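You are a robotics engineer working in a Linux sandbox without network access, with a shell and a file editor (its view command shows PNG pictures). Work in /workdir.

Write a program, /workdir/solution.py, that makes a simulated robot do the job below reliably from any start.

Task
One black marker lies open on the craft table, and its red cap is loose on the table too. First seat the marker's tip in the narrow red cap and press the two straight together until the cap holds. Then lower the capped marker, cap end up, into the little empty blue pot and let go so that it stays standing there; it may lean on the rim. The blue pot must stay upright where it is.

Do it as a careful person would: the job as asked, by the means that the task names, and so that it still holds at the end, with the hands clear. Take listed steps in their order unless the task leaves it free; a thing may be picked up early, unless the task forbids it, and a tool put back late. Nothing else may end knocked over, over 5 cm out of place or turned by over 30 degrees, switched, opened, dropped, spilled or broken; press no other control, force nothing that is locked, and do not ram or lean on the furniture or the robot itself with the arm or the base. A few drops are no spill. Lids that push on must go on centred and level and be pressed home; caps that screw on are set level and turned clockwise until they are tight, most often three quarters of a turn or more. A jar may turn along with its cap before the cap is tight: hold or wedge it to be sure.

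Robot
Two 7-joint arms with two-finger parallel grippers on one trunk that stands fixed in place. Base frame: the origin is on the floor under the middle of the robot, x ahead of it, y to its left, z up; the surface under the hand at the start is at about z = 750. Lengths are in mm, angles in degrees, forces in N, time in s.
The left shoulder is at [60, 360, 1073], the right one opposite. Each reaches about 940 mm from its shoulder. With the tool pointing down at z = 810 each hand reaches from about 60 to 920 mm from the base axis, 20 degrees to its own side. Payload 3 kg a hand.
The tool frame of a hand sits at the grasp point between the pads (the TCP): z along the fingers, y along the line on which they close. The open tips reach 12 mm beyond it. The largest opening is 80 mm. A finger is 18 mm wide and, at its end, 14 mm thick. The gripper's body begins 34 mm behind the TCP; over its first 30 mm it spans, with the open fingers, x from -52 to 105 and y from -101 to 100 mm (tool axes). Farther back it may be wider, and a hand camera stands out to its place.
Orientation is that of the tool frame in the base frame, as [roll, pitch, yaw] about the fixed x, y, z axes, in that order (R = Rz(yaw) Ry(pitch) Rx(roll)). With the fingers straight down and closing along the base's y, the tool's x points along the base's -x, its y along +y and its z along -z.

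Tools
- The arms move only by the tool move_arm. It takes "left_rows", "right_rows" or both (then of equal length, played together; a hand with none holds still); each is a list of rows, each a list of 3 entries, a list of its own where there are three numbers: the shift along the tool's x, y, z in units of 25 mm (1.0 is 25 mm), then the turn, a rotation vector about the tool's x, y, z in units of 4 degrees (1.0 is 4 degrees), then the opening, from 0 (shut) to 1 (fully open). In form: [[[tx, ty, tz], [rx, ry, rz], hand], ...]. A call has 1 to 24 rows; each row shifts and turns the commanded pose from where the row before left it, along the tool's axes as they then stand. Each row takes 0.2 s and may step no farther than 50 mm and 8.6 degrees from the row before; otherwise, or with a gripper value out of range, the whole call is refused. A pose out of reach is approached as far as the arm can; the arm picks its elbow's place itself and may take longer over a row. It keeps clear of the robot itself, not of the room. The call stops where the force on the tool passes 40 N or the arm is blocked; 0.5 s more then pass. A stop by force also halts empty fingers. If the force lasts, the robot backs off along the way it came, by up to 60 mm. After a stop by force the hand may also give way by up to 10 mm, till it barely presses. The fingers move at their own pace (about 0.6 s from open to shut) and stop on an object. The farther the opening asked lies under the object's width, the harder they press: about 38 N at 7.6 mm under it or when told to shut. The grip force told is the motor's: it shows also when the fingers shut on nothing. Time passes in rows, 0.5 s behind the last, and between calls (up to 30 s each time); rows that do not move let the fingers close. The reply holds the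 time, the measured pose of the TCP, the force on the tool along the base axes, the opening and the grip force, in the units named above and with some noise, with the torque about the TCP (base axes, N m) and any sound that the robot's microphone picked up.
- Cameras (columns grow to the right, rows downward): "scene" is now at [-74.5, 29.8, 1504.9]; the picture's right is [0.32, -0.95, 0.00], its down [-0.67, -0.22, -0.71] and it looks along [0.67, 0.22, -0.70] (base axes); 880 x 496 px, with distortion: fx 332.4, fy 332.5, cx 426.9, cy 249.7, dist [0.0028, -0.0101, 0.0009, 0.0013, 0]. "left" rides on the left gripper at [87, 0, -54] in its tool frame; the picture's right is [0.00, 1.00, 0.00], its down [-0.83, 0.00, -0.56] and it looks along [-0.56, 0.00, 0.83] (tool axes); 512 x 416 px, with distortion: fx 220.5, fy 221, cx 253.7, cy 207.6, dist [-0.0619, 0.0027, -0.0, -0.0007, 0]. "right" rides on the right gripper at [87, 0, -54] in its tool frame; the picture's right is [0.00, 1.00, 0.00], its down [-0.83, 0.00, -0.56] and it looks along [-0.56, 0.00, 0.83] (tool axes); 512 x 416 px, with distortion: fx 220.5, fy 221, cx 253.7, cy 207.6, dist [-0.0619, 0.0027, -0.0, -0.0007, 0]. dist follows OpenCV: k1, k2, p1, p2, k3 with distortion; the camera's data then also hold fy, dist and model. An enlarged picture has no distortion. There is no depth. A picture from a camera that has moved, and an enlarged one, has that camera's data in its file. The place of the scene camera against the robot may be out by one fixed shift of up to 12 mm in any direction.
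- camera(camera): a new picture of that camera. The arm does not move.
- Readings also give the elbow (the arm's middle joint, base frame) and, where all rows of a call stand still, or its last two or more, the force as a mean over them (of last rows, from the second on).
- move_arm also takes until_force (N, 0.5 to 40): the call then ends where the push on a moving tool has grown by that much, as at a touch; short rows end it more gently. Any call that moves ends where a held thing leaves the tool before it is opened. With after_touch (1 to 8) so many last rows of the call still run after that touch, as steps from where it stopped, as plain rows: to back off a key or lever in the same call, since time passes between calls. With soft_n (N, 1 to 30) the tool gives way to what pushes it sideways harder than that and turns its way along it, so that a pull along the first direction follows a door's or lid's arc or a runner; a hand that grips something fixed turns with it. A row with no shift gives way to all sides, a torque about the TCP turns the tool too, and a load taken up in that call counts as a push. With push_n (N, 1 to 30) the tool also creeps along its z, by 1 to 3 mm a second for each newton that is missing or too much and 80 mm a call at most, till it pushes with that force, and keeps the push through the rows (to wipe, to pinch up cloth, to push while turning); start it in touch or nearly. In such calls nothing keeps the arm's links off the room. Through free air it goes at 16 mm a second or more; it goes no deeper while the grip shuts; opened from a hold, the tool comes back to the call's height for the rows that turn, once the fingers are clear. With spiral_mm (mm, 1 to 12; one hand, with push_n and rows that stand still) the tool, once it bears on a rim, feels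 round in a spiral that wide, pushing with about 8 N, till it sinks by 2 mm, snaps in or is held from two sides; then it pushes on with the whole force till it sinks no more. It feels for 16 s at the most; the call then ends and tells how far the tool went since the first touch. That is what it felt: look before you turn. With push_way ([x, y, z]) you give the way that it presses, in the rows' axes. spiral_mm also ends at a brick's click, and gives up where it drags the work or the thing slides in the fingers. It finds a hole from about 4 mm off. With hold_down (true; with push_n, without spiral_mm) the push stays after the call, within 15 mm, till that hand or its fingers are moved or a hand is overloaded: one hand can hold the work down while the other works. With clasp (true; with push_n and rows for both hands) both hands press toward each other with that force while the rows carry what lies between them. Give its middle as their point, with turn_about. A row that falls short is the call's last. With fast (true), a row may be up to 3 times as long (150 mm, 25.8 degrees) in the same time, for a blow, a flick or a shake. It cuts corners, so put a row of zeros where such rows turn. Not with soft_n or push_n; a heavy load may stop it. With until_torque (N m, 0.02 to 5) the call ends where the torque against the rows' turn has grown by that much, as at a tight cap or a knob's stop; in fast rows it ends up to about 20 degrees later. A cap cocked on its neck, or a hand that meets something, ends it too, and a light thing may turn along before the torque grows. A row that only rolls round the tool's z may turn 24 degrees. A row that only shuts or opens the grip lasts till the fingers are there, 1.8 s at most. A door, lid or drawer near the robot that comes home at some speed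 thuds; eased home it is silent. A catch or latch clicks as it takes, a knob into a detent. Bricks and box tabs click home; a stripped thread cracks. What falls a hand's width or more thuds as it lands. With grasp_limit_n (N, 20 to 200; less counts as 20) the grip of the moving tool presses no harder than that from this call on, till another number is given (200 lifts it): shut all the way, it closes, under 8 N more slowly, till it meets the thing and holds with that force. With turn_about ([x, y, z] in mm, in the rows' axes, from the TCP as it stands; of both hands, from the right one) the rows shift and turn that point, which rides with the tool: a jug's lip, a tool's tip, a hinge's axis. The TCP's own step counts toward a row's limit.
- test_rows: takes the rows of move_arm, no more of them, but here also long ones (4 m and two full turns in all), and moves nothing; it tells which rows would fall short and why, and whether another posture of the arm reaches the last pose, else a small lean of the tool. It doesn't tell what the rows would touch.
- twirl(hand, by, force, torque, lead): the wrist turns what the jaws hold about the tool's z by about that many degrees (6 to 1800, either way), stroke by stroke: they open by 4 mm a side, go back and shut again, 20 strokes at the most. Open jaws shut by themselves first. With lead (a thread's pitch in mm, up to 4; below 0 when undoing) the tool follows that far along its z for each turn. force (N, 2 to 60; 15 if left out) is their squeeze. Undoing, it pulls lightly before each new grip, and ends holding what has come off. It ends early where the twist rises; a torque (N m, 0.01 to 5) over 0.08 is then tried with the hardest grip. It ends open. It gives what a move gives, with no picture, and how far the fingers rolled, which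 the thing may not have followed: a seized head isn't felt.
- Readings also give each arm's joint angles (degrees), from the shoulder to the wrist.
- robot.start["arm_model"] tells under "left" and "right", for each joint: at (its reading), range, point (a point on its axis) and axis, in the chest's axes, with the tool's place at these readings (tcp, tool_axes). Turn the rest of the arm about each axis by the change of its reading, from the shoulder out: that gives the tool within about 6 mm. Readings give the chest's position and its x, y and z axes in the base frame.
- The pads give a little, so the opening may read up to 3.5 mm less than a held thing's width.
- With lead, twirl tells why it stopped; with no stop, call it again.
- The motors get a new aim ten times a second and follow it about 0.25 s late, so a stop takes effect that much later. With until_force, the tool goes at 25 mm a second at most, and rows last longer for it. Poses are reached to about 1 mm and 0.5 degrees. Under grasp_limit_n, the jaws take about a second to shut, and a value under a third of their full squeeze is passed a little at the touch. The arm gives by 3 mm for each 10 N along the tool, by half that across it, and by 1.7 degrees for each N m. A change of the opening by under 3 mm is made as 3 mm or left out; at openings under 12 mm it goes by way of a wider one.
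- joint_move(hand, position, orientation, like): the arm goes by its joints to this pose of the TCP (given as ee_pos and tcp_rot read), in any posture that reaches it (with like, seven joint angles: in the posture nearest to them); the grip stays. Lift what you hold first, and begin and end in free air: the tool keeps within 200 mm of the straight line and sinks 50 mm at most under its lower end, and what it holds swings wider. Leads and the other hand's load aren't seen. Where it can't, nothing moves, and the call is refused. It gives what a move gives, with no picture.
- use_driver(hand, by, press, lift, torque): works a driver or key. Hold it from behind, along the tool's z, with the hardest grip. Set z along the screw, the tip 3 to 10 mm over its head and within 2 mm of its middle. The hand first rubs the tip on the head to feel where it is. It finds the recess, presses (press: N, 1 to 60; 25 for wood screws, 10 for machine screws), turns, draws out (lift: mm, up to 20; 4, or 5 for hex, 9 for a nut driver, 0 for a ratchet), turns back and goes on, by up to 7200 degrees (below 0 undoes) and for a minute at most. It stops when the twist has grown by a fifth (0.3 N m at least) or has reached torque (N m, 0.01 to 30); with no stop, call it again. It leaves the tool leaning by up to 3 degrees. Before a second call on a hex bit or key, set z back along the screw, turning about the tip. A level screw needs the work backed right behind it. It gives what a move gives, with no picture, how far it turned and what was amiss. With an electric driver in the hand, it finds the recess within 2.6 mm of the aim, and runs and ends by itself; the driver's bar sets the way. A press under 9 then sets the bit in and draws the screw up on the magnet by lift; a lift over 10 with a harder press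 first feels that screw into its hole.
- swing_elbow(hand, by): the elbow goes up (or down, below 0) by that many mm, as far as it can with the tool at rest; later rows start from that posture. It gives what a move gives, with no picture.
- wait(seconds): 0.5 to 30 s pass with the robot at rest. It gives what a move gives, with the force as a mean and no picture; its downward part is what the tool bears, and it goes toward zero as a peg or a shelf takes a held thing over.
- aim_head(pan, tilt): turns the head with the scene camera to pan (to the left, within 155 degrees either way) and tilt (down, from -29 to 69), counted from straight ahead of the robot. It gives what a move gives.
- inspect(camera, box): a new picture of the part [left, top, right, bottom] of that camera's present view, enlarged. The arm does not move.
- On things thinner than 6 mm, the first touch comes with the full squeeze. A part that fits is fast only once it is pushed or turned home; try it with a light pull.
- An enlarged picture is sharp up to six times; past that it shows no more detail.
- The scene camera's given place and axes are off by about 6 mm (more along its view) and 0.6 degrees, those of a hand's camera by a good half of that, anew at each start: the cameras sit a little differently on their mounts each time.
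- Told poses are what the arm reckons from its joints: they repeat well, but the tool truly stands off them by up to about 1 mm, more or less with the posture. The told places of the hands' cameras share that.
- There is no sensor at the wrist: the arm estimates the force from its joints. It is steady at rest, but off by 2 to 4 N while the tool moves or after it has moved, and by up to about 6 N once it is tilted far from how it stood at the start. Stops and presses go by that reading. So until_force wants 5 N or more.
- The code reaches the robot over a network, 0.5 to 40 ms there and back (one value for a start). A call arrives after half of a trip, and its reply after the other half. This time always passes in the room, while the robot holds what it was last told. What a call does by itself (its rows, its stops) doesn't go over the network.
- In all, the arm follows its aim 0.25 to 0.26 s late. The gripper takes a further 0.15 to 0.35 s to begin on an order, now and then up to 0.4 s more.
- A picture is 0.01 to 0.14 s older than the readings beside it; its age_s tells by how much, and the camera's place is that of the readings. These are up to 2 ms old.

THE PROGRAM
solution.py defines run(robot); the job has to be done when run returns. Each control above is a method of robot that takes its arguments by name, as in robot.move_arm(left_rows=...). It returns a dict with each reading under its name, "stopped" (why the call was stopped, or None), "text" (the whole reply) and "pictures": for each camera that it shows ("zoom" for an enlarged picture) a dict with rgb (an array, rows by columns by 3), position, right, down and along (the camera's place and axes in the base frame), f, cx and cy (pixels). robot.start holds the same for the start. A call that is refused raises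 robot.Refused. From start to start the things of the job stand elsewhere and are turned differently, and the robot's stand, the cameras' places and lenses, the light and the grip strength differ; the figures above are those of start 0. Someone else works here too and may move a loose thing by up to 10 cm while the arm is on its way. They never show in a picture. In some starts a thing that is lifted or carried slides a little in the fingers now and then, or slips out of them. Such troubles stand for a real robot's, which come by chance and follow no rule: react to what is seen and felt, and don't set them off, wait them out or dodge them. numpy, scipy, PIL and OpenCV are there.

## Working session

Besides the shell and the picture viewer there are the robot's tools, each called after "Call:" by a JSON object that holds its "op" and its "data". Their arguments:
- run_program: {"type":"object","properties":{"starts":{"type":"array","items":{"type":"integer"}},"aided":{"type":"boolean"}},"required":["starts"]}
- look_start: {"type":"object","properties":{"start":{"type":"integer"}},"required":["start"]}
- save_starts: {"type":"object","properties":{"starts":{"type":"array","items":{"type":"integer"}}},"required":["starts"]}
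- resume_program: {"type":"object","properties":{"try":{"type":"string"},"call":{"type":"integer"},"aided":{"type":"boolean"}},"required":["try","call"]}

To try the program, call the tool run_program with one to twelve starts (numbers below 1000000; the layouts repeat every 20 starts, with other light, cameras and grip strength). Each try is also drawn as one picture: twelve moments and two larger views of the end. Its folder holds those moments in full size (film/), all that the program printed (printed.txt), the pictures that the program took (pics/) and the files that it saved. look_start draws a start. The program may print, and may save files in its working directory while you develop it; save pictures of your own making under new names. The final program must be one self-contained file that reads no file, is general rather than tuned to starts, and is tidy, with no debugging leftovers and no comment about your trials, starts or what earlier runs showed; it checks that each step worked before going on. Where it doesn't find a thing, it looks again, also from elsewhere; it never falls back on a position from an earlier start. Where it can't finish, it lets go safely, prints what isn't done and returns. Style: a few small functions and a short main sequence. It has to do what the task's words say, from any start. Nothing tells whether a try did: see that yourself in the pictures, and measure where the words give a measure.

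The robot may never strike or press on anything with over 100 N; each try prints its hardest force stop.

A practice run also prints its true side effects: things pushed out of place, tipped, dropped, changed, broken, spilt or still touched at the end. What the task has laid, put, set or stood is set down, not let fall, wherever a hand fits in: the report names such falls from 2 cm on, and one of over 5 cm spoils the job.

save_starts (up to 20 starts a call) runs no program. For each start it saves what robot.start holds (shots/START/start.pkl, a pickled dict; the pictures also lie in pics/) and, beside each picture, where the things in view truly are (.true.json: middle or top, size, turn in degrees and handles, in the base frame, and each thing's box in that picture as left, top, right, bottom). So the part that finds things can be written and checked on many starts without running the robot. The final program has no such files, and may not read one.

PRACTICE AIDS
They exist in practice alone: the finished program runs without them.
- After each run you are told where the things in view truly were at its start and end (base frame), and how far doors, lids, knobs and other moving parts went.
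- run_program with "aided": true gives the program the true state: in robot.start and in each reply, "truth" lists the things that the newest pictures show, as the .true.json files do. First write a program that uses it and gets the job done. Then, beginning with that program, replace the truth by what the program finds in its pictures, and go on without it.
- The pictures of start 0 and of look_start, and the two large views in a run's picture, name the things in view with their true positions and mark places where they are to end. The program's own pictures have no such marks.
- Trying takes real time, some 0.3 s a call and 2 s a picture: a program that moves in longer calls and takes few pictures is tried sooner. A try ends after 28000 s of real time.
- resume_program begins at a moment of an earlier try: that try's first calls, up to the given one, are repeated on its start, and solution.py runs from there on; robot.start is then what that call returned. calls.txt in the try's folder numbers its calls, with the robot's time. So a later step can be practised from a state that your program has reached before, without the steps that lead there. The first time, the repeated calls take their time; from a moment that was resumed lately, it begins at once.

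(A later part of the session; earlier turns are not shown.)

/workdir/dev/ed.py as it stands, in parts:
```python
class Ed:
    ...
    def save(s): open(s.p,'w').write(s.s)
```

Call:
{"op": "run_program", "data": {"starts": [48213,90567,137402,255519,318744,402871,561238,623985,700156,814449,927330,983012]}}

```text
start 48213: the program ran to its end; ended at 134 s after 93 calls; force stops 0; side effects: none; picture: runs/029_start48213/film.png
truly, at the start (base frame, mm): red marker middle [470.0, 57.0, 756.0], turned -180.0 degrees; painted mini pot middle [701.0, -167.0, 770.0], turned -35.0 degrees; royal blue marker cap middle [765.0, 236.0, 858.0], turned 3.0 degrees; grey marker cap middle [743.0, 214.0, 845.0], turned -116.0 degrees; lemon yellow marker cap middle [730.0, 243.0, 838.0], turned -175.0 degrees; lilac marker cap middle [769.0, 224.0, 858.0], turned 160.0 degrees; white marker cap middle [737.0, 269.0, 839.0], turned 165.0 degrees; ivory marker cap middle [778.0, 247.0, 857.0], turned 30.0 degrees; mint marker cap middle [756.0, 198.0, 842.0], turned -126.0 degrees; pale pink marker cap middle [761.0, 286.0, 840.0], turned 7.0 degrees; violet marker cap middle [791.0, 228.0, 849.0], turned -38.0 degrees; salmon marker cap middle [791.0, 211.0, 848.0], turned -87.0 degrees; bunny tail middle [704.0, 173.0, 799.0], turned -180.0 degrees; straw flower middle [720.0, 154.0, 799.0], turned -180.0 degrees; grass green marker cap middle [815.0, 264.0, 857.0], turned 144.0 degrees; petrol marker cap middle [783.0, 295.0, 839.0], turned 38.0 degrees
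truly, at the end (base frame, mm): red marker middle [703.0, -147.0, 802.0], turned 80.0 degrees; painted mini pot middle [702.0, -168.0, 770.0], turned -35.0 degrees; red marker cap middle [702.0, -123.0, 843.0], turned -99.0 degrees; seed head middle [706.0, 146.0, 794.0], turned 180.0 degrees; straw flower middle [720.0, 154.0, 799.0], turned -180.0 degrees; statice sprig middle [691.0, 149.0, 793.0], turned 180.0 degrees; label sheet middle [862.0, 64.0, 758.0], turned 179.0 degrees; clay-filled pot middle [750.0, 492.0, 770.0], turned 180.0 degrees; clay-filled pot middle [728.0, 418.0, 770.0], turned 30.0 degrees; small cotton boll middle [687.0, 159.0, 788.0], turned 180.0 degrees; berry sprig middle [727.0, 165.0, 795.0], turned 180.0 degrees; flat-back gem middle [689.0, 133.0, 752.0], turned -180.0 degrees; bunny tail middle [704.0, 173.0, 799.0], turned -180.0 degrees; dried flower pot middle [712.0, 162.0, 770.0], turned 180.0 degrees; mint marker cap middle [756.0, 198.0, 842.0], turned -126.0 degrees; golden yellow marker cap middle [808.0, 196.0, 847.0], turned -67.0 degrees
The capped marker stands in the blue pot.

start 90567: the program ran to its end; ended at 130 s after 88 calls; force stops 0; side effects: none; picture: runs/029_start90567/film.png
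truly, at the start (base frame, mm): red marker middle [420.0, 7.0, 756.0], turned -180.0 degrees; painted mini pot middle [494.0, -414.0, 770.0], turned -167.0 degrees; red marker cap middle [418.0, 100.0, 770.0], turned 180.0 degrees; statice sprig middle [641.0, 99.0, 793.0], turned 180.0 degrees; small cotton boll middle [637.0, 109.0, 788.0], turned 180.0 degrees; seed head middle [656.0, 96.0, 794.0], turned 180.0 degrees; bunny tail middle [654.0, 123.0, 799.0], turned -180.0 degrees; straw flower middle [670.0, 104.0, 799.0], turned -180.0 degrees; cotton boll middle [648.0, 138.0, 791.0], turned -180.0 degrees; grey marker cap middle [693.0, 164.0, 845.0], turned -116.0 degrees; lemon yellow marker cap middle [680.0, 193.0, 838.0], turned -175.0 degrees; mint marker cap middle [706.0, 148.0, 842.0], turned -126.0 degrees; berry sprig middle [677.0, 115.0, 795.0], turned 180.0 degrees; paper blossom middle [675.0, 141.0, 793.0], turned 180.0 degrees; dried flower pot middle [662.0, 112.0, 770.0], turned 180.0 degrees; royal blue marker cap middle [715.0, 186.0, 858.0], turned 3.0 degrees
truly, at the end (base frame, mm): red marker middle [495.0, -395.0, 802.0], turned 82.0 degrees; painted mini pot middle [494.0, -416.0, 770.0], turned -168.0 degrees; red marker cap middle [494.0, -371.0, 843.0], turned -91.0 degrees; sponge middle [575.0, 690.0, 766.0]; clay-filled pot middle [700.0, 442.0, 770.0], turned 180.0 degrees; clay-filled pot middle [678.0, 368.0, 770.0], turned 30.0 degrees; foam brush middle [707.0, 528.0, 763.0], turned -163.0 degrees; stopper middle [722.0, 605.0, 760.0], turned -57.0 degrees; foam brush middle [726.0, 503.0, 765.0], turned -179.0 degrees; foam brush middle [729.0, 515.0, 756.0], turned 161.0 degrees; glitter tube middle [744.0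, 613.0, 758.0], turned -57.0 degrees; sequin sachet middle [728.0, 637.0, 760.0], turned 177.0 degrees; steel dish middle [742.0, 621.0, 756.0], turned 180.0 degrees; clay-filled pot middle [775.0, 457.0, 771.0], turned -110.0 degrees; clay-filled pot middle [753.0, 382.0, 770.0], turned -40.0 degrees; glitter tube middle [730.0, 297.0, 758.0], turned -167.0 degrees
The capped marker stands in the blue pot.

start 137402: the program ran to its end; ended at 142 s after 98 calls; force stops 0; side effects: none; picture: runs/029_start137402/film.png
truly, at the start (base frame, mm): red marker middle [520.0, 107.0, 756.0], turned 180.0 degrees; painted mini pot middle [634.0, -211.0, 770.0], turned 152.0 degrees; red marker cap middle [518.0, 200.0, 770.0], turned 180.0 degrees; grey marker cap middle [793.0, 264.0, 845.0], turned -116.0 degrees; lemon yellow marker cap middle [780.0, 293.0, 838.0], turned -175.0 degrees; statice sprig middle [741.0, 199.0, 793.0], turned 180.0 degrees; bunny tail middle [754.0, 223.0, 799.0], turned 180.0 degrees; mint marker cap middle [806.0, 248.0, 842.0], turned -126.0 degrees; small cotton boll middle [737.0, 209.0, 788.0], turned 180.0 degrees; royal blue marker cap middle [816.0, 286.0, 858.0], turned 3.0 degrees; lilac marker cap middle [820.0, 273.0, 858.0], turned 160.0 degrees; straw flower middle [770.0, 204.0, 799.0], turned 180.0 degrees; seed head middle [756.0, 196.0, 794.0], turned 180.0 degrees; white marker cap middle [788.0, 319.0, 839.0], turned 165.0 degrees; cotton boll middle [748.0, 237.0, 791.0], turned 180.0 degrees; ivory marker cap middle [828.0, 296.0, 857.0], turned 30.0 degrees
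truly, at the end (base frame, mm): red marker middle [636.0, -192.0, 803.0], turned 86.0 degrees; painted mini pot middle [635.0, -213.0, 770.0], turned 153.0 degrees; red marker cap middle [636.0, -168.0, 843.0], turned -91.0 degrees; clay-filled pot middle [779.0, 467.0, 770.0], turned 30.0 degrees; clay-filled pot middle [800.0, 542.0, 770.0], turned 180.0 degrees; white marker cap middle [788.0, 319.0, 839.0], turned 165.0 degrees; statice sprig middle [741.0, 199.0, 793.0], turned 180.0 degrees; lemon yellow marker cap middle [780.0, 293.0, 838.0], turned -175.0 degrees; foam brush middle [807.0, 628.0, 763.0], turned -164.0 degrees; seed head middle [756.0, 196.0, 794.0], turned 180.0 degrees; pale pink marker cap middle [812.0, 336.0, 840.0], turned 7.0 degrees; foam brush middle [827.0, 603.0, 765.0], turned -179.0 degrees; straw flower middle [770.0, 204.0, 799.0], turned 180.0 degrees; clay-filled pot middle [853.0, 482.0, 770.0], turned -40.0 degrees; small cotton boll middle [737.0, 209.0, 788.0], turned 180.0 degrees; glitter tube middle [830.0, 397.0, 758.0], turned -167.0 degrees
The capped marker stands in the blue pot.

start 255519: the program ran to its end; ended at 133 s after 91 calls; force stops 0; side effects: none; picture: runs/029_start255519/film.png
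truly, at the start (base frame, mm): red marker middle [420.0, 7.0, 756.0], turned -180.0 degrees; painted mini pot middle [407.0, -377.0, 770.0], turned 38.0 degrees; grey marker cap middle [693.0, 164.0, 845.0], turned -116.0 degrees; lemon yellow marker cap middle [680.0, 193.0, 838.0], turned -175.0 degrees; statice sprig middle [641.0, 99.0, 793.0], turned 180.0 degrees; mint marker cap middle [706.0, 148.0, 842.0], turned -126.0 degrees; bunny tail middle [654.0, 123.0, 799.0], turned -180.0 degrees; royal blue marker cap middle [715.0, 186.0, 858.0], turned 3.0 degrees; lilac marker cap middle [719.0, 174.0, 858.0], turned 160.0 degrees; straw flower middle [670.0, 104.0, 799.0], turned -180.0 degrees; small cotton boll middle [637.0, 109.0, 788.0], turned 180.0 degrees; seed head middle [656.0, 96.0, 794.0], turned 180.0 degrees; white marker cap middle [687.0, 219.0, 839.0], turned 165.0 degrees; red marker cap middle [418.0, 100.0, 770.0], turned 180.0 degrees; cotton boll middle [648.0, 138.0, 791.0], turned -180.0 degrees; ivory marker cap middle [728.0, 197.0, 857.0], turned 30.0 degrees
truly, at the end (base frame, mm): red marker middle [406.0, -356.0, 802.0], turned 95.0 degrees; painted mini pot middle [407.0, -378.0, 770.0], turned 38.0 degrees; red marker cap middle [406.0, -332.0, 843.0], turned -90.0 degrees; sponge middle [575.0, 690.0, 766.0]; clay-filled pot middle [700.0, 442.0, 770.0], turned 180.0 degrees; foam brush middle [707.0, 528.0, 763.0], turned -163.0 degrees; clay-filled pot middle [678.0, 368.0, 770.0], turned 30.0 degrees; white paint jar lid middle [580.0, 820.0, 797.0], turned -90.0 degrees; foam brush middle [726.0, 503.0, 765.0], turned -179.0 degrees; glitter tube middle [744.0, 613.0, 758.0], turned -57.0 degrees; foam brush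 middle [729.0, 515.0, 756.0], turned 161.0 degrees; white paint jar middle [580.0, 820.0, 775.0], turned -90.0 degrees; sequin sachet middle [728.0, 637.0, 760.0], turned 177.0 degrees; steel dish middle [742.0, 621.0, 756.0], turned 180.0 degrees; clay-filled pot middle [775.0, 457.0, 771.0], turned -110.0 degrees; clay-filled pot middle [753.0, 382.0, 770.0], turned -40.0 degrees
The capped marker stands in the blue pot.

start 318744: the program ran to its end; ended at 137 s after 94 calls; force stops 0; side effects: none; picture: runs/029_start318744/film.png
truly, at the start (base frame, mm): red marker middle [520.0, 57.0, 756.0], turned -180.0 degrees; painted mini pot middle [739.0, -186.0, 770.0], turned 147.0 degrees; lemon yellow marker cap middle [780.0, 243.0, 838.0], turned -175.0 degrees; red marker cap middle [518.0, 150.0, 770.0], turned 180.0 degrees; grey marker cap middle [793.0, 214.0, 845.0], turned -116.0 degrees; statice sprig middle [741.0, 149.0, 793.0], turned 180.0 degrees; bunny tail middle [754.0, 173.0, 799.0], turned -180.0 degrees; small cotton boll middle [737.0, 159.0, 788.0], turned 180.0 degrees; white marker cap middle [787.0, 269.0, 839.0], turned 165.0 degrees; cotton boll middle [748.0, 188.0, 791.0], turned -180.0 degrees; royal blue marker cap middle [815.0, 236.0, 858.0], turned 3.0 degrees; mint marker cap middle [806.0, 198.0, 842.0], turned -126.0 degrees; lilac marker cap middle [819.0, 224.0, 858.0], turned 160.0 degrees; straw flower middle [770.0, 154.0, 799.0], turned -180.0 degrees; seed head middle [756.0, 146.0, 794.0], turned 180.0 degrees; ivory marker cap middle [828.0, 247.0, 857.0], turned 30.0 degrees
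truly, at the end (base frame, mm): red marker middle [739.0, -166.0, 802.0], turned 82.0 degrees; painted mini pot middle [739.0, -187.0, 770.0], turned 147.0 degrees; red marker cap middle [740.0, -142.0, 842.0], turned -89.0 degrees; seed head middle [756.0, 146.0, 794.0], turned 180.0 degrees; statice sprig middle [741.0, 149.0, 793.0], turned 180.0 degrees; straw flower middle [770.0, 154.0, 799.0], turned -180.0 degrees; label sheet middle [912.0, 64.0, 758.0], turned 179.0 degrees; small cotton boll middle [737.0, 159.0, 788.0], turned 180.0 degrees; flat-back gem middle [739.0, 133.0, 752.0], turned -180.0 degrees; berry sprig middle [777.0, 165.0, 795.0], turned 180.0 degrees; bunny tail middle [754.0, 173.0, 799.0], turned -180.0 degrees; dried flower pot middle [762.0, 162.0, 770.0], turned 180.0 degrees; mint marker cap middle [806.0, 198.0, 842.0], turned -126.0 degrees; clay-filled pot middle [778.0, 418.0, 770.0], turned 30.0 degrees; clay-filled pot middle [800.0, 492.0, 770.0], turned 180.0 degrees; golden yellow marker cap middle [858.0, 196.0, 847.0], turned -67.0 degrees
The capped marker stands in the blue pot.

start 402871: the program ran to its end; ended at 128 s after 90 calls; force stops 0; side effects: none; picture: runs/029_start402871/film.png
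truly, at the start (base frame, mm): red marker middle [470.0, 107.0, 756.0], turned 180.0 degrees; painted mini pot middle [580.0, -126.0, 770.0], turned -120.0 degrees; red marker cap middle [468.0, 200.0, 770.0], turned 180.0 degrees; lemon yellow marker cap middle [730.0, 293.0, 838.0], turned -175.0 degrees; white marker cap middle [738.0, 319.0, 839.0], turned 165.0 degrees; grey marker cap middle [743.0, 264.0, 845.0], turned -116.0 degrees; royal blue marker cap middle [766.0, 286.0, 858.0], turned 3.0 degrees; lilac marker cap middle [770.0, 274.0, 858.0], turned 160.0 degrees; pale pink marker cap middle [762.0, 336.0, 840.0], turned 7.0 degrees; bunny tail middle [704.0, 223.0, 799.0], turned 180.0 degrees; mint marker cap middle [756.0, 248.0, 842.0], turned -126.0 degrees; ivory marker cap middle [778.0, 296.0, 857.0], turned 30.0 degrees; cotton boll middle [698.0, 237.0, 791.0], turned 180.0 degrees; statice sprig middle [691.0, 199.0, 793.0], turned 180.0 degrees; small cotton boll middle [687.0, 209.0, 788.0], turned 180.0 degrees; straw flower middle [720.0, 204.0, 799.0], turned 180.0 degrees
truly, at the end (base frame, mm): red marker middle [580.0, -107.0, 802.0], turned 83.0 degrees; painted mini pot middle [580.0, -128.0, 770.0], turned -120.0 degrees; red marker cap middle [579.0, -82.0, 842.0], turned -90.0 degrees; clay-filled pot middle [729.0, 467.0, 770.0], turned 30.0 degrees; clay-filled pot middle [750.0, 542.0, 770.0], turned 180.0 degrees; sponge middle [625.0, 790.0, 766.0]; statice sprig middle [691.0, 199.0, 793.0], turned 180.0 degrees; seed head middle [706.0, 196.0, 794.0], turned 180.0 degrees; straw flower middle [720.0, 204.0, 799.0], turned 180.0 degrees; small cotton boll middle [687.0, 209.0, 788.0], turned 180.0 degrees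; white marker cap middle [738.0, 319.0, 839.0], turned 165.0 degrees; bunny tail middle [704.0, 223.0, 799.0], turned 180.0 degrees; foam brush middle [757.0, 628.0, 763.0], turned -164.0 degrees; pale pink marker cap middle [762.0, 336.0, 840.0], turned 7.0 degrees; dried flower pot middle [712.0, 212.0, 770.0], turned 180.0 degrees; lemon yellow marker cap middle [730.0, 293.0, 838.0], turned -175.0 degrees
The capped marker stands in the blue pot.

start 561238: the program ran to its end; ended at 133 s after 93 calls; force stops 0; side effects: none; picture: runs/029_start561238/film.png
truly, at the start (base frame, mm): red marker middle [420.0, 57.0, 756.0], turned 180.0 degrees; painted mini pot middle [568.0, -263.0, 770.0], turned 143.0 degrees; grey marker cap middle [693.0, 214.0, 845.0], turned -116.0 degrees; royal blue marker cap middle [716.0, 236.0, 858.0], turned 3.0 degrees; lemon yellow marker cap middle [680.0, 243.0, 838.0], turned -175.0 degrees; lilac marker cap middle [720.0, 224.0, 858.0], turned 160.0 degrees; white marker cap middle [688.0, 269.0, 839.0], turned 165.0 degrees; ivory marker cap middle [728.0, 246.0, 857.0], turned 30.0 degrees; mint marker cap middle [706.0, 198.0, 842.0], turned -126.0 degrees; pale pink marker cap middle [712.0, 286.0, 840.0], turned 7.0 degrees; violet marker cap middle [741.0, 227.0, 849.0], turned -38.0 degrees; salmon marker cap middle [741.0, 211.0, 848.0], turned -87.0 degrees; bunny tail middle [654.0, 173.0, 799.0], turned 180.0 degrees; straw flower middle [670.0, 154.0, 799.0], turned 180.0 degrees; petrol marker cap middle [733.0, 295.0, 839.0], turned 38.0 degrees; cotton boll middle [648.0, 187.0, 791.0], turned 180.0 degrees
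truly, at the end (base frame, mm): red marker middle [570.0, -242.0, 802.0], turned 84.0 degrees; painted mini pot middle [568.0, -263.0, 770.0], turned 143.0 degrees; red marker cap middle [569.0, -218.0, 843.0], turned -94.0 degrees; sponge middle [575.0, 740.0, 766.0]; clay-filled pot middle [700.0, 492.0, 770.0], turned 180.0 degrees; clay-filled pot middle [679.0, 417.0, 770.0], turned 30.0 degrees; foam brush middle [707.0, 578.0, 763.0], turned -164.0 degrees; foam brush middle [727.0, 553.0, 765.0], turned -179.0 degrees; foam brush middle [729.0, 565.0, 756.0], turned 161.0 degrees; clay-filled pot middle [753.0, 432.0, 770.0], turned -40.0 degrees; glitter tube middle [744.0, 663.0, 758.0], turned -57.0 degrees; clay-filled pot middle [775.0, 507.0, 771.0], turned -110.0 degrees; steel dish middle [742.0, 670.0, 756.0], turned 180.0 degrees; sequin sachet middle [728.0, 687.0, 760.0], turned 177.0 degrees; white marker cap middle [688.0, 269.0, 839.0], turned 165.0 degrees; pale pink marker cap middle [712.0, 286.0, 840.0], turned 7.0 degrees
The capped marker stands in the blue pot.

start 623985: the program ran to its end; ended at 136 s after 97 calls; force stops 0; side effects: none; picture: runs/029_start623985/film.png
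truly, at the start (base frame, mm): red marker middle [470.0, 107.0, 756.0], turned 180.0 degrees; painted mini pot middle [656.0, -245.0, 770.0], turned -80.0 degrees; red marker cap middle [468.0, 200.0, 770.0], turned 180.0 degrees; lemon yellow marker cap middle [730.0, 293.0, 838.0], turned -175.0 degrees; statice sprig middle [691.0, 199.0, 793.0], turned 180.0 degrees; small cotton boll middle [687.0, 209.0, 788.0], turned 180.0 degrees; grey marker cap middle [743.0, 264.0, 845.0], turned -116.0 degrees; bunny tail middle [704.0, 223.0, 799.0], turned 180.0 degrees; cotton boll middle [698.0, 237.0, 791.0], turned 180.0 degrees; white marker cap middle [738.0, 319.0, 839.0], turned 165.0 degrees; seed head middle [706.0, 196.0, 794.0], turned 180.0 degrees; straw flower middle [720.0, 204.0, 799.0], turned 180.0 degrees; mint marker cap middle [756.0, 248.0, 842.0], turned -126.0 degrees; royal blue marker cap middle [766.0, 286.0, 858.0], turned 3.0 degrees; lilac marker cap middle [770.0, 274.0, 858.0], turned 160.0 degrees; paper blossom middle [725.0, 241.0, 793.0], turned 180.0 degrees
truly, at the end (base frame, mm): red marker middle [659.0, -225.0, 803.0], turned 93.0 degrees; painted mini pot middle [656.0, -246.0, 770.0], turned -80.0 degrees; red marker cap middle [659.0, -201.0, 844.0], turned -90.0 degrees; clay-filled pot middle [729.0, 467.0, 770.0], turned 30.0 degrees; clay-filled pot middle [750.0, 542.0, 770.0], turned 180.0 degrees; white marker cap middle [738.0, 319.0, 839.0], turned 165.0 degrees; foam brush middle [757.0, 628.0, 763.0], turned -164.0 degrees; pale pink marker cap middle [762.0, 336.0, 840.0], turned 7.0 degrees; lemon yellow marker cap middle [730.0, 293.0, 838.0], turned -175.0 degrees; foam brush middle [777.0, 603.0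, 765.0], turned -179.0 degrees; clay-filled pot middle [803.0, 482.0, 770.0], turned -40.0 degrees; foam brush middle [780.0, 615.0, 756.0], turned 161.0 degrees; glitter tube middle [780.0, 397.0, 758.0], turned -167.0 degrees; steel dish middle [779.0, 398.0, 756.0], turned 180.0 degrees; petrol marker cap middle [783.0, 345.0, 839.0], turned 38.0 degrees; clay-filled pot middle [825.0, 557.0, 771.0], turned -110.0 degrees
The capped marker stands in the blue pot.

start 700156: the program ran to its end; ended at 132 s after 94 calls; force stops 0; side effects: none; picture: runs/029_start700156/film.png
truly, at the start (base frame, mm): red marker middle [520.0, 7.0, 756.0], turned 180.0 degrees; painted mini pot middle [655.0, -370.0, 770.0], turned 59.0 degrees; lemon yellow marker cap middle [780.0, 193.0, 838.0], turned -175.0 degrees; royal blue marker cap middle [816.0, 186.0, 858.0], turned 3.0 degrees; grey marker cap middle [793.0, 164.0, 845.0], turned -116.0 degrees; white marker cap middle [787.0, 219.0, 839.0], turned 165.0 degrees; lilac marker cap middle [820.0, 173.0, 858.0], turned 160.0 degrees; ivory marker cap middle [828.0, 196.0, 857.0], turned 30.0 degrees; mint marker cap middle [806.0, 148.0, 842.0], turned -126.0 degrees; pale pink marker cap middle [812.0, 236.0, 840.0], turned 7.0 degrees; violet marker cap middle [841.0, 177.0, 849.0], turned -38.0 degrees; salmon marker cap middle [841.0, 161.0, 848.0], turned -87.0 degrees; petrol marker cap middle [833.0, 245.0, 839.0], turned 38.0 degrees; bunny tail middle [754.0, 123.0, 799.0], turned 180.0 degrees; grass green marker cap middle [865.0, 214.0, 857.0], turned 144.0 degrees; cotton boll middle [748.0, 137.0, 791.0], turned 180.0 degrees
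truly, at the end (base frame, mm): red marker middle [656.0, -351.0, 802.0], turned 84.0 degrees; painted mini pot middle [655.0, -372.0, 770.0], turned 59.0 degrees; red marker cap middle [657.0, -326.0, 842.0], turned -91.0 degrees; sponge middle [675.0, 690.0, 766.0]; clay-filled pot middle [800.0, 442.0, 770.0], turned 180.0 degrees; clay-filled pot middle [779.0, 367.0, 770.0], turned 30.0 degrees; foam brush middle [807.0, 528.0, 763.0], turned -164.0 degrees; foam brush middle [827.0, 503.0, 765.0], turned -179.0 degrees; sequin sachet middle [828.0, 637.0, 760.0], turned 177.0 degrees; glitter tube middle [844.0, 613.0, 758.0], turned -57.0 degrees; foam brush middle [829.0, 515.0, 756.0], turned 161.0 degrees; steel dish middle [842.0, 620.0, 756.0], turned 180.0 degrees
The capped marker stands in the blue pot.

start 814449: the program ran to its end; ended at 130 s after 91 calls; force stops 0; side effects: none; picture: runs/029_start814449/film.png
truly, at the start (base frame, mm): red marker middle [520.0, 57.0, 756.0], turned 180.0 degrees; painted mini pot middle [491.0, -238.0, 770.0], turned -160.0 degrees; red marker cap middle [518.0, 150.0, 770.0], turned 180.0 degrees; lemon yellow marker cap middle [780.0, 243.0, 838.0], turned -175.0 degrees; grey marker cap middle [793.0, 214.0, 845.0], turned -116.0 degrees; white marker cap middle [788.0, 269.0, 839.0], turned 165.0 degrees; statice sprig middle [741.0, 149.0, 793.0], turned 180.0 degrees; small cotton boll middle [737.0, 159.0, 788.0], turned 180.0 degrees; bunny tail middle [754.0, 173.0, 799.0], turned 180.0 degrees; cotton boll middle [748.0, 187.0, 791.0], turned 180.0 degrees; royal blue marker cap middle [816.0, 236.0, 858.0], turned 3.0 degrees; seed head middle [756.0, 146.0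, 794.0], turned 180.0 degrees; mint marker cap middle [806.0, 198.0, 842.0], turned -126.0 degrees; straw flower middle [770.0, 154.0, 799.0], turned 180.0 degrees; lilac marker cap middle [820.0, 223.0, 858.0], turned 160.0 degrees; paper blossom middle [775.0, 191.0, 793.0], turned 180.0 degrees
truly, at the end (base frame, mm): red marker middle [490.0, -218.0, 802.0], turned 84.0 degrees; painted mini pot middle [491.0, -239.0, 770.0], turned -160.0 degrees; red marker cap middle [489.0, -194.0, 843.0], turned -90.0 degrees; clay-filled pot middle [779.0, 417.0, 770.0], turned 30.0 degrees; clay-filled pot middle [800.0, 492.0, 770.0], turned 180.0 degrees; foam brush middle [807.0, 578.0, 763.0], turned -164.0 degrees; foam brush middle [827.0, 553.0, 765.0], turned -179.0 degrees; foam brush middle [829.0, 565.0, 756.0], turned 161.0 degrees; glitter tube middle [844.0, 663.0, 758.0], turned -57.0 degrees; clay-filled pot middle [853.0, 432.0, 770.0], turned -40.0 degrees; white marker cap middle [788.0, 269.0, 839.0], turned 165.0 degrees; steel dish middle [842.0, 670.0, 756.0], turned 180.0 degrees; sequin sachet middle [828.0, 687.0, 760.0], turned 177.0 degrees; pale pink marker cap middle [812.0, 286.0, 840.0], turned 7.0 degrees; clay-filled pot middle [875.0, 507.0, 771.0], turned -110.0 degrees; lemon yellow marker cap middle [780.0, 243.0, 838.0], turned -175.0 degrees
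The capped marker stands in the blue pot.

start 927330: the program ran to its end; ended at 130 s after 91 calls; force stops 0; side effects: none; picture: runs/029_start927330/film.png
truly, at the start (base frame, mm): red marker middle [520.0, 57.0, 756.0], turned 180.0 degrees; painted mini pot middle [597.0, -270.0, 770.0], turned -101.0 degrees; lemon yellow marker cap middle [780.0, 243.0, 838.0], turned -175.0 degrees; grey marker cap middle [793.0, 214.0, 845.0], turned -116.0 degrees; white marker cap middle [788.0, 269.0, 839.0], turned 165.0 degrees; royal blue marker cap middle [816.0, 236.0, 858.0], turned 3.0 degrees; lilac marker cap middle [820.0, 223.0, 858.0], turned 160.0 degrees; ivory marker cap middle [828.0, 246.0, 857.0], turned 30.0 degrees; mint marker cap middle [806.0, 198.0, 842.0], turned -126.0 degrees; pale pink marker cap middle [812.0, 286.0, 840.0], turned 7.0 degrees; bunny tail middle [754.0, 173.0, 799.0], turned 180.0 degrees; violet marker cap middle [841.0, 227.0, 849.0], turned -38.0 degrees; cotton boll middle [748.0, 187.0, 791.0], turned 180.0 degrees; salmon marker cap middle [841.0, 211.0, 848.0], turned -87.0 degrees; statice sprig middle [741.0, 149.0, 793.0], turned 180.0 degrees; petrol marker cap middle [833.0, 295.0, 839.0], turned 38.0 degrees
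truly, at the end (base frame, mm): red marker middle [598.0, -249.0, 802.0], turned 89.0 degrees; painted mini pot middle [597.0, -271.0, 770.0], turned -101.0 degrees; red marker cap middle [598.0, -225.0, 843.0], turned -90.0 degrees; clay-filled pot middle [779.0, 417.0, 770.0], turned 30.0 degrees; clay-filled pot middle [800.0, 492.0, 770.0], turned 180.0 degrees; foam brush middle [807.0, 578.0, 763.0], turned -164.0 degrees; foam brush middle [827.0, 553.0, 765.0], turned -179.0 degrees; foam brush middle [829.0, 565.0, 756.0], turned 161.0 degrees; statice sprig middle [741.0, 149.0, 793.0], turned 180.0 degrees; seed head middle [756.0, 146.0, 794.0], turned 180.0 degrees; white marker cap middle [788.0, 269.0, 839.0], turned 165.0 degrees; clay-filled pot middle [853.0, 432.0, 770.0], turned -40.0 degrees; glitter tube middle [844.0, 663.0, 758.0], turned -57.0 degrees; steel dish middle [842.0, 670.0, 756.0], turned 180.0 degrees; sequin sachet middle [828.0, 687.0, 760.0], turned 177.0 degrees; small cotton boll middle [737.0, 159.0, 788.0], turned 180.0 degrees
The capped marker stands in the blue pot.

start 983012: the program ran to its end; ended at 133 s after 94 calls; force stops 0; side effects: none; picture: runs/029_start983012/film.png
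truly, at the start (base frame, mm): red marker middle [420.0, 57.0, 756.0], turned 180.0 degrees; painted mini pot middle [607.0, -198.0, 770.0], turned -4.0 degrees; royal blue marker cap middle [716.0, 236.0, 858.0], turned 3.0 degrees; lilac marker cap middle [720.0, 224.0, 858.0], turned 160.0 degrees; grey marker cap middle [693.0, 214.0, 845.0], turned -116.0 degrees; lemon yellow marker cap middle [680.0, 243.0, 838.0], turned -175.0 degrees; ivory marker cap middle [728.0, 246.0, 857.0], turned 30.0 degrees; mint marker cap middle [706.0, 198.0, 842.0], turned -126.0 degrees; white marker cap middle [688.0, 269.0, 839.0], turned 165.0 degrees; salmon marker cap middle [741.0, 211.0, 848.0], turned -87.0 degrees; violet marker cap middle [741.0, 227.0, 849.0], turned -38.0 degrees; pale pink marker cap middle [712.0, 286.0, 840.0], turned 7.0 degrees; golden yellow marker cap middle [758.0, 196.0, 847.0], turned -67.0 degrees; lime marker cap middle [763.0, 231.0, 850.0], turned -23.0 degrees; grass green marker cap middle [765.0, 264.0, 857.0], turned 144.0 degrees; bunny tail middle [654.0, 173.0, 799.0], turned 180.0 degrees
truly, at the end (base frame, mm): red marker middle [609.0, -179.0, 802.0], turned 87.0 degrees; painted mini pot middle [607.0, -200.0, 770.0], turned -5.0 degrees; red marker cap middle [608.0, -154.0, 843.0], turned -93.0 degrees; sponge middle [575.0, 740.0, 766.0]; clay-filled pot middle [700.0, 492.0, 770.0], turned 180.0 degrees; clay-filled pot middle [679.0, 417.0, 770.0], turned 30.0 degrees; foam brush middle [707.0, 578.0, 763.0], turned -164.0 degrees; foam brush middle [727.0, 553.0, 765.0], turned -179.0 degrees; foam brush middle [729.0, 565.0, 756.0], turned 161.0 degrees; seed head middle [656.0, 146.0, 794.0], turned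 180.0 degrees; clay-filled pot middle [753.0, 432.0, 770.0], turned -40.0 degrees; statice sprig middle [641.0, 149.0, 793.0], turned 180.0 degrees; glitter tube middle [744.0, 663.0, 758.0], turned -57.0 degrees; straw flower middle [670.0, 154.0, 799.0], turned 180.0 degrees; clay-filled pot middle [775.0, 507.0, 771.0], turned -110.0 degrees; steel dish middle [742.0, 670.0, 756.0], turned 180.0 degrees
The capped marker stands in the blue pot.
```

```bash
cd /workdir; cmp solution.py runs/029_start983012/solution.py && echo "final file = tried file"; grep -nE "open\(|pickle|truth|FAULT|_log" solution.py; cat runs/02[6-9]_*/printed.txt | sort | uniq -c; python3 - <<'E'
from PIL import Image
import glob
ims=[Image.open(f).crop((714,660,1206,940)).resize((400,228)) for f in sorted(glob.glob('/workdir/runs/029_*/film.png'))]
W=Image.new('RGB',(1600,684))
for i,m in enumerate(ims): W.paste(m,(i%4*400,i//4*228))
W.save('/tmp/ends.png')
E
```

```text
final file = tried file
     39 The capped marker stands in the blue pot.
```

View /tmp/ends.png

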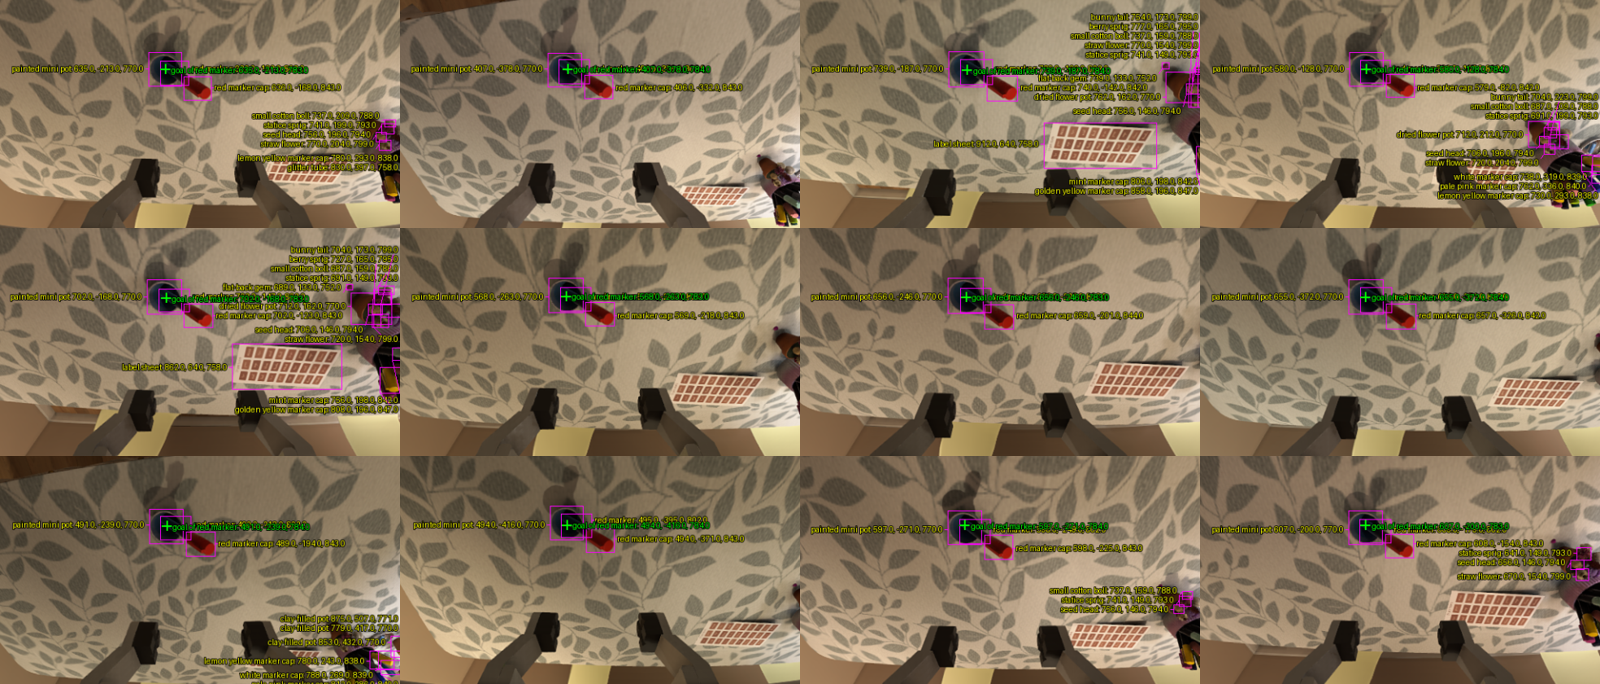

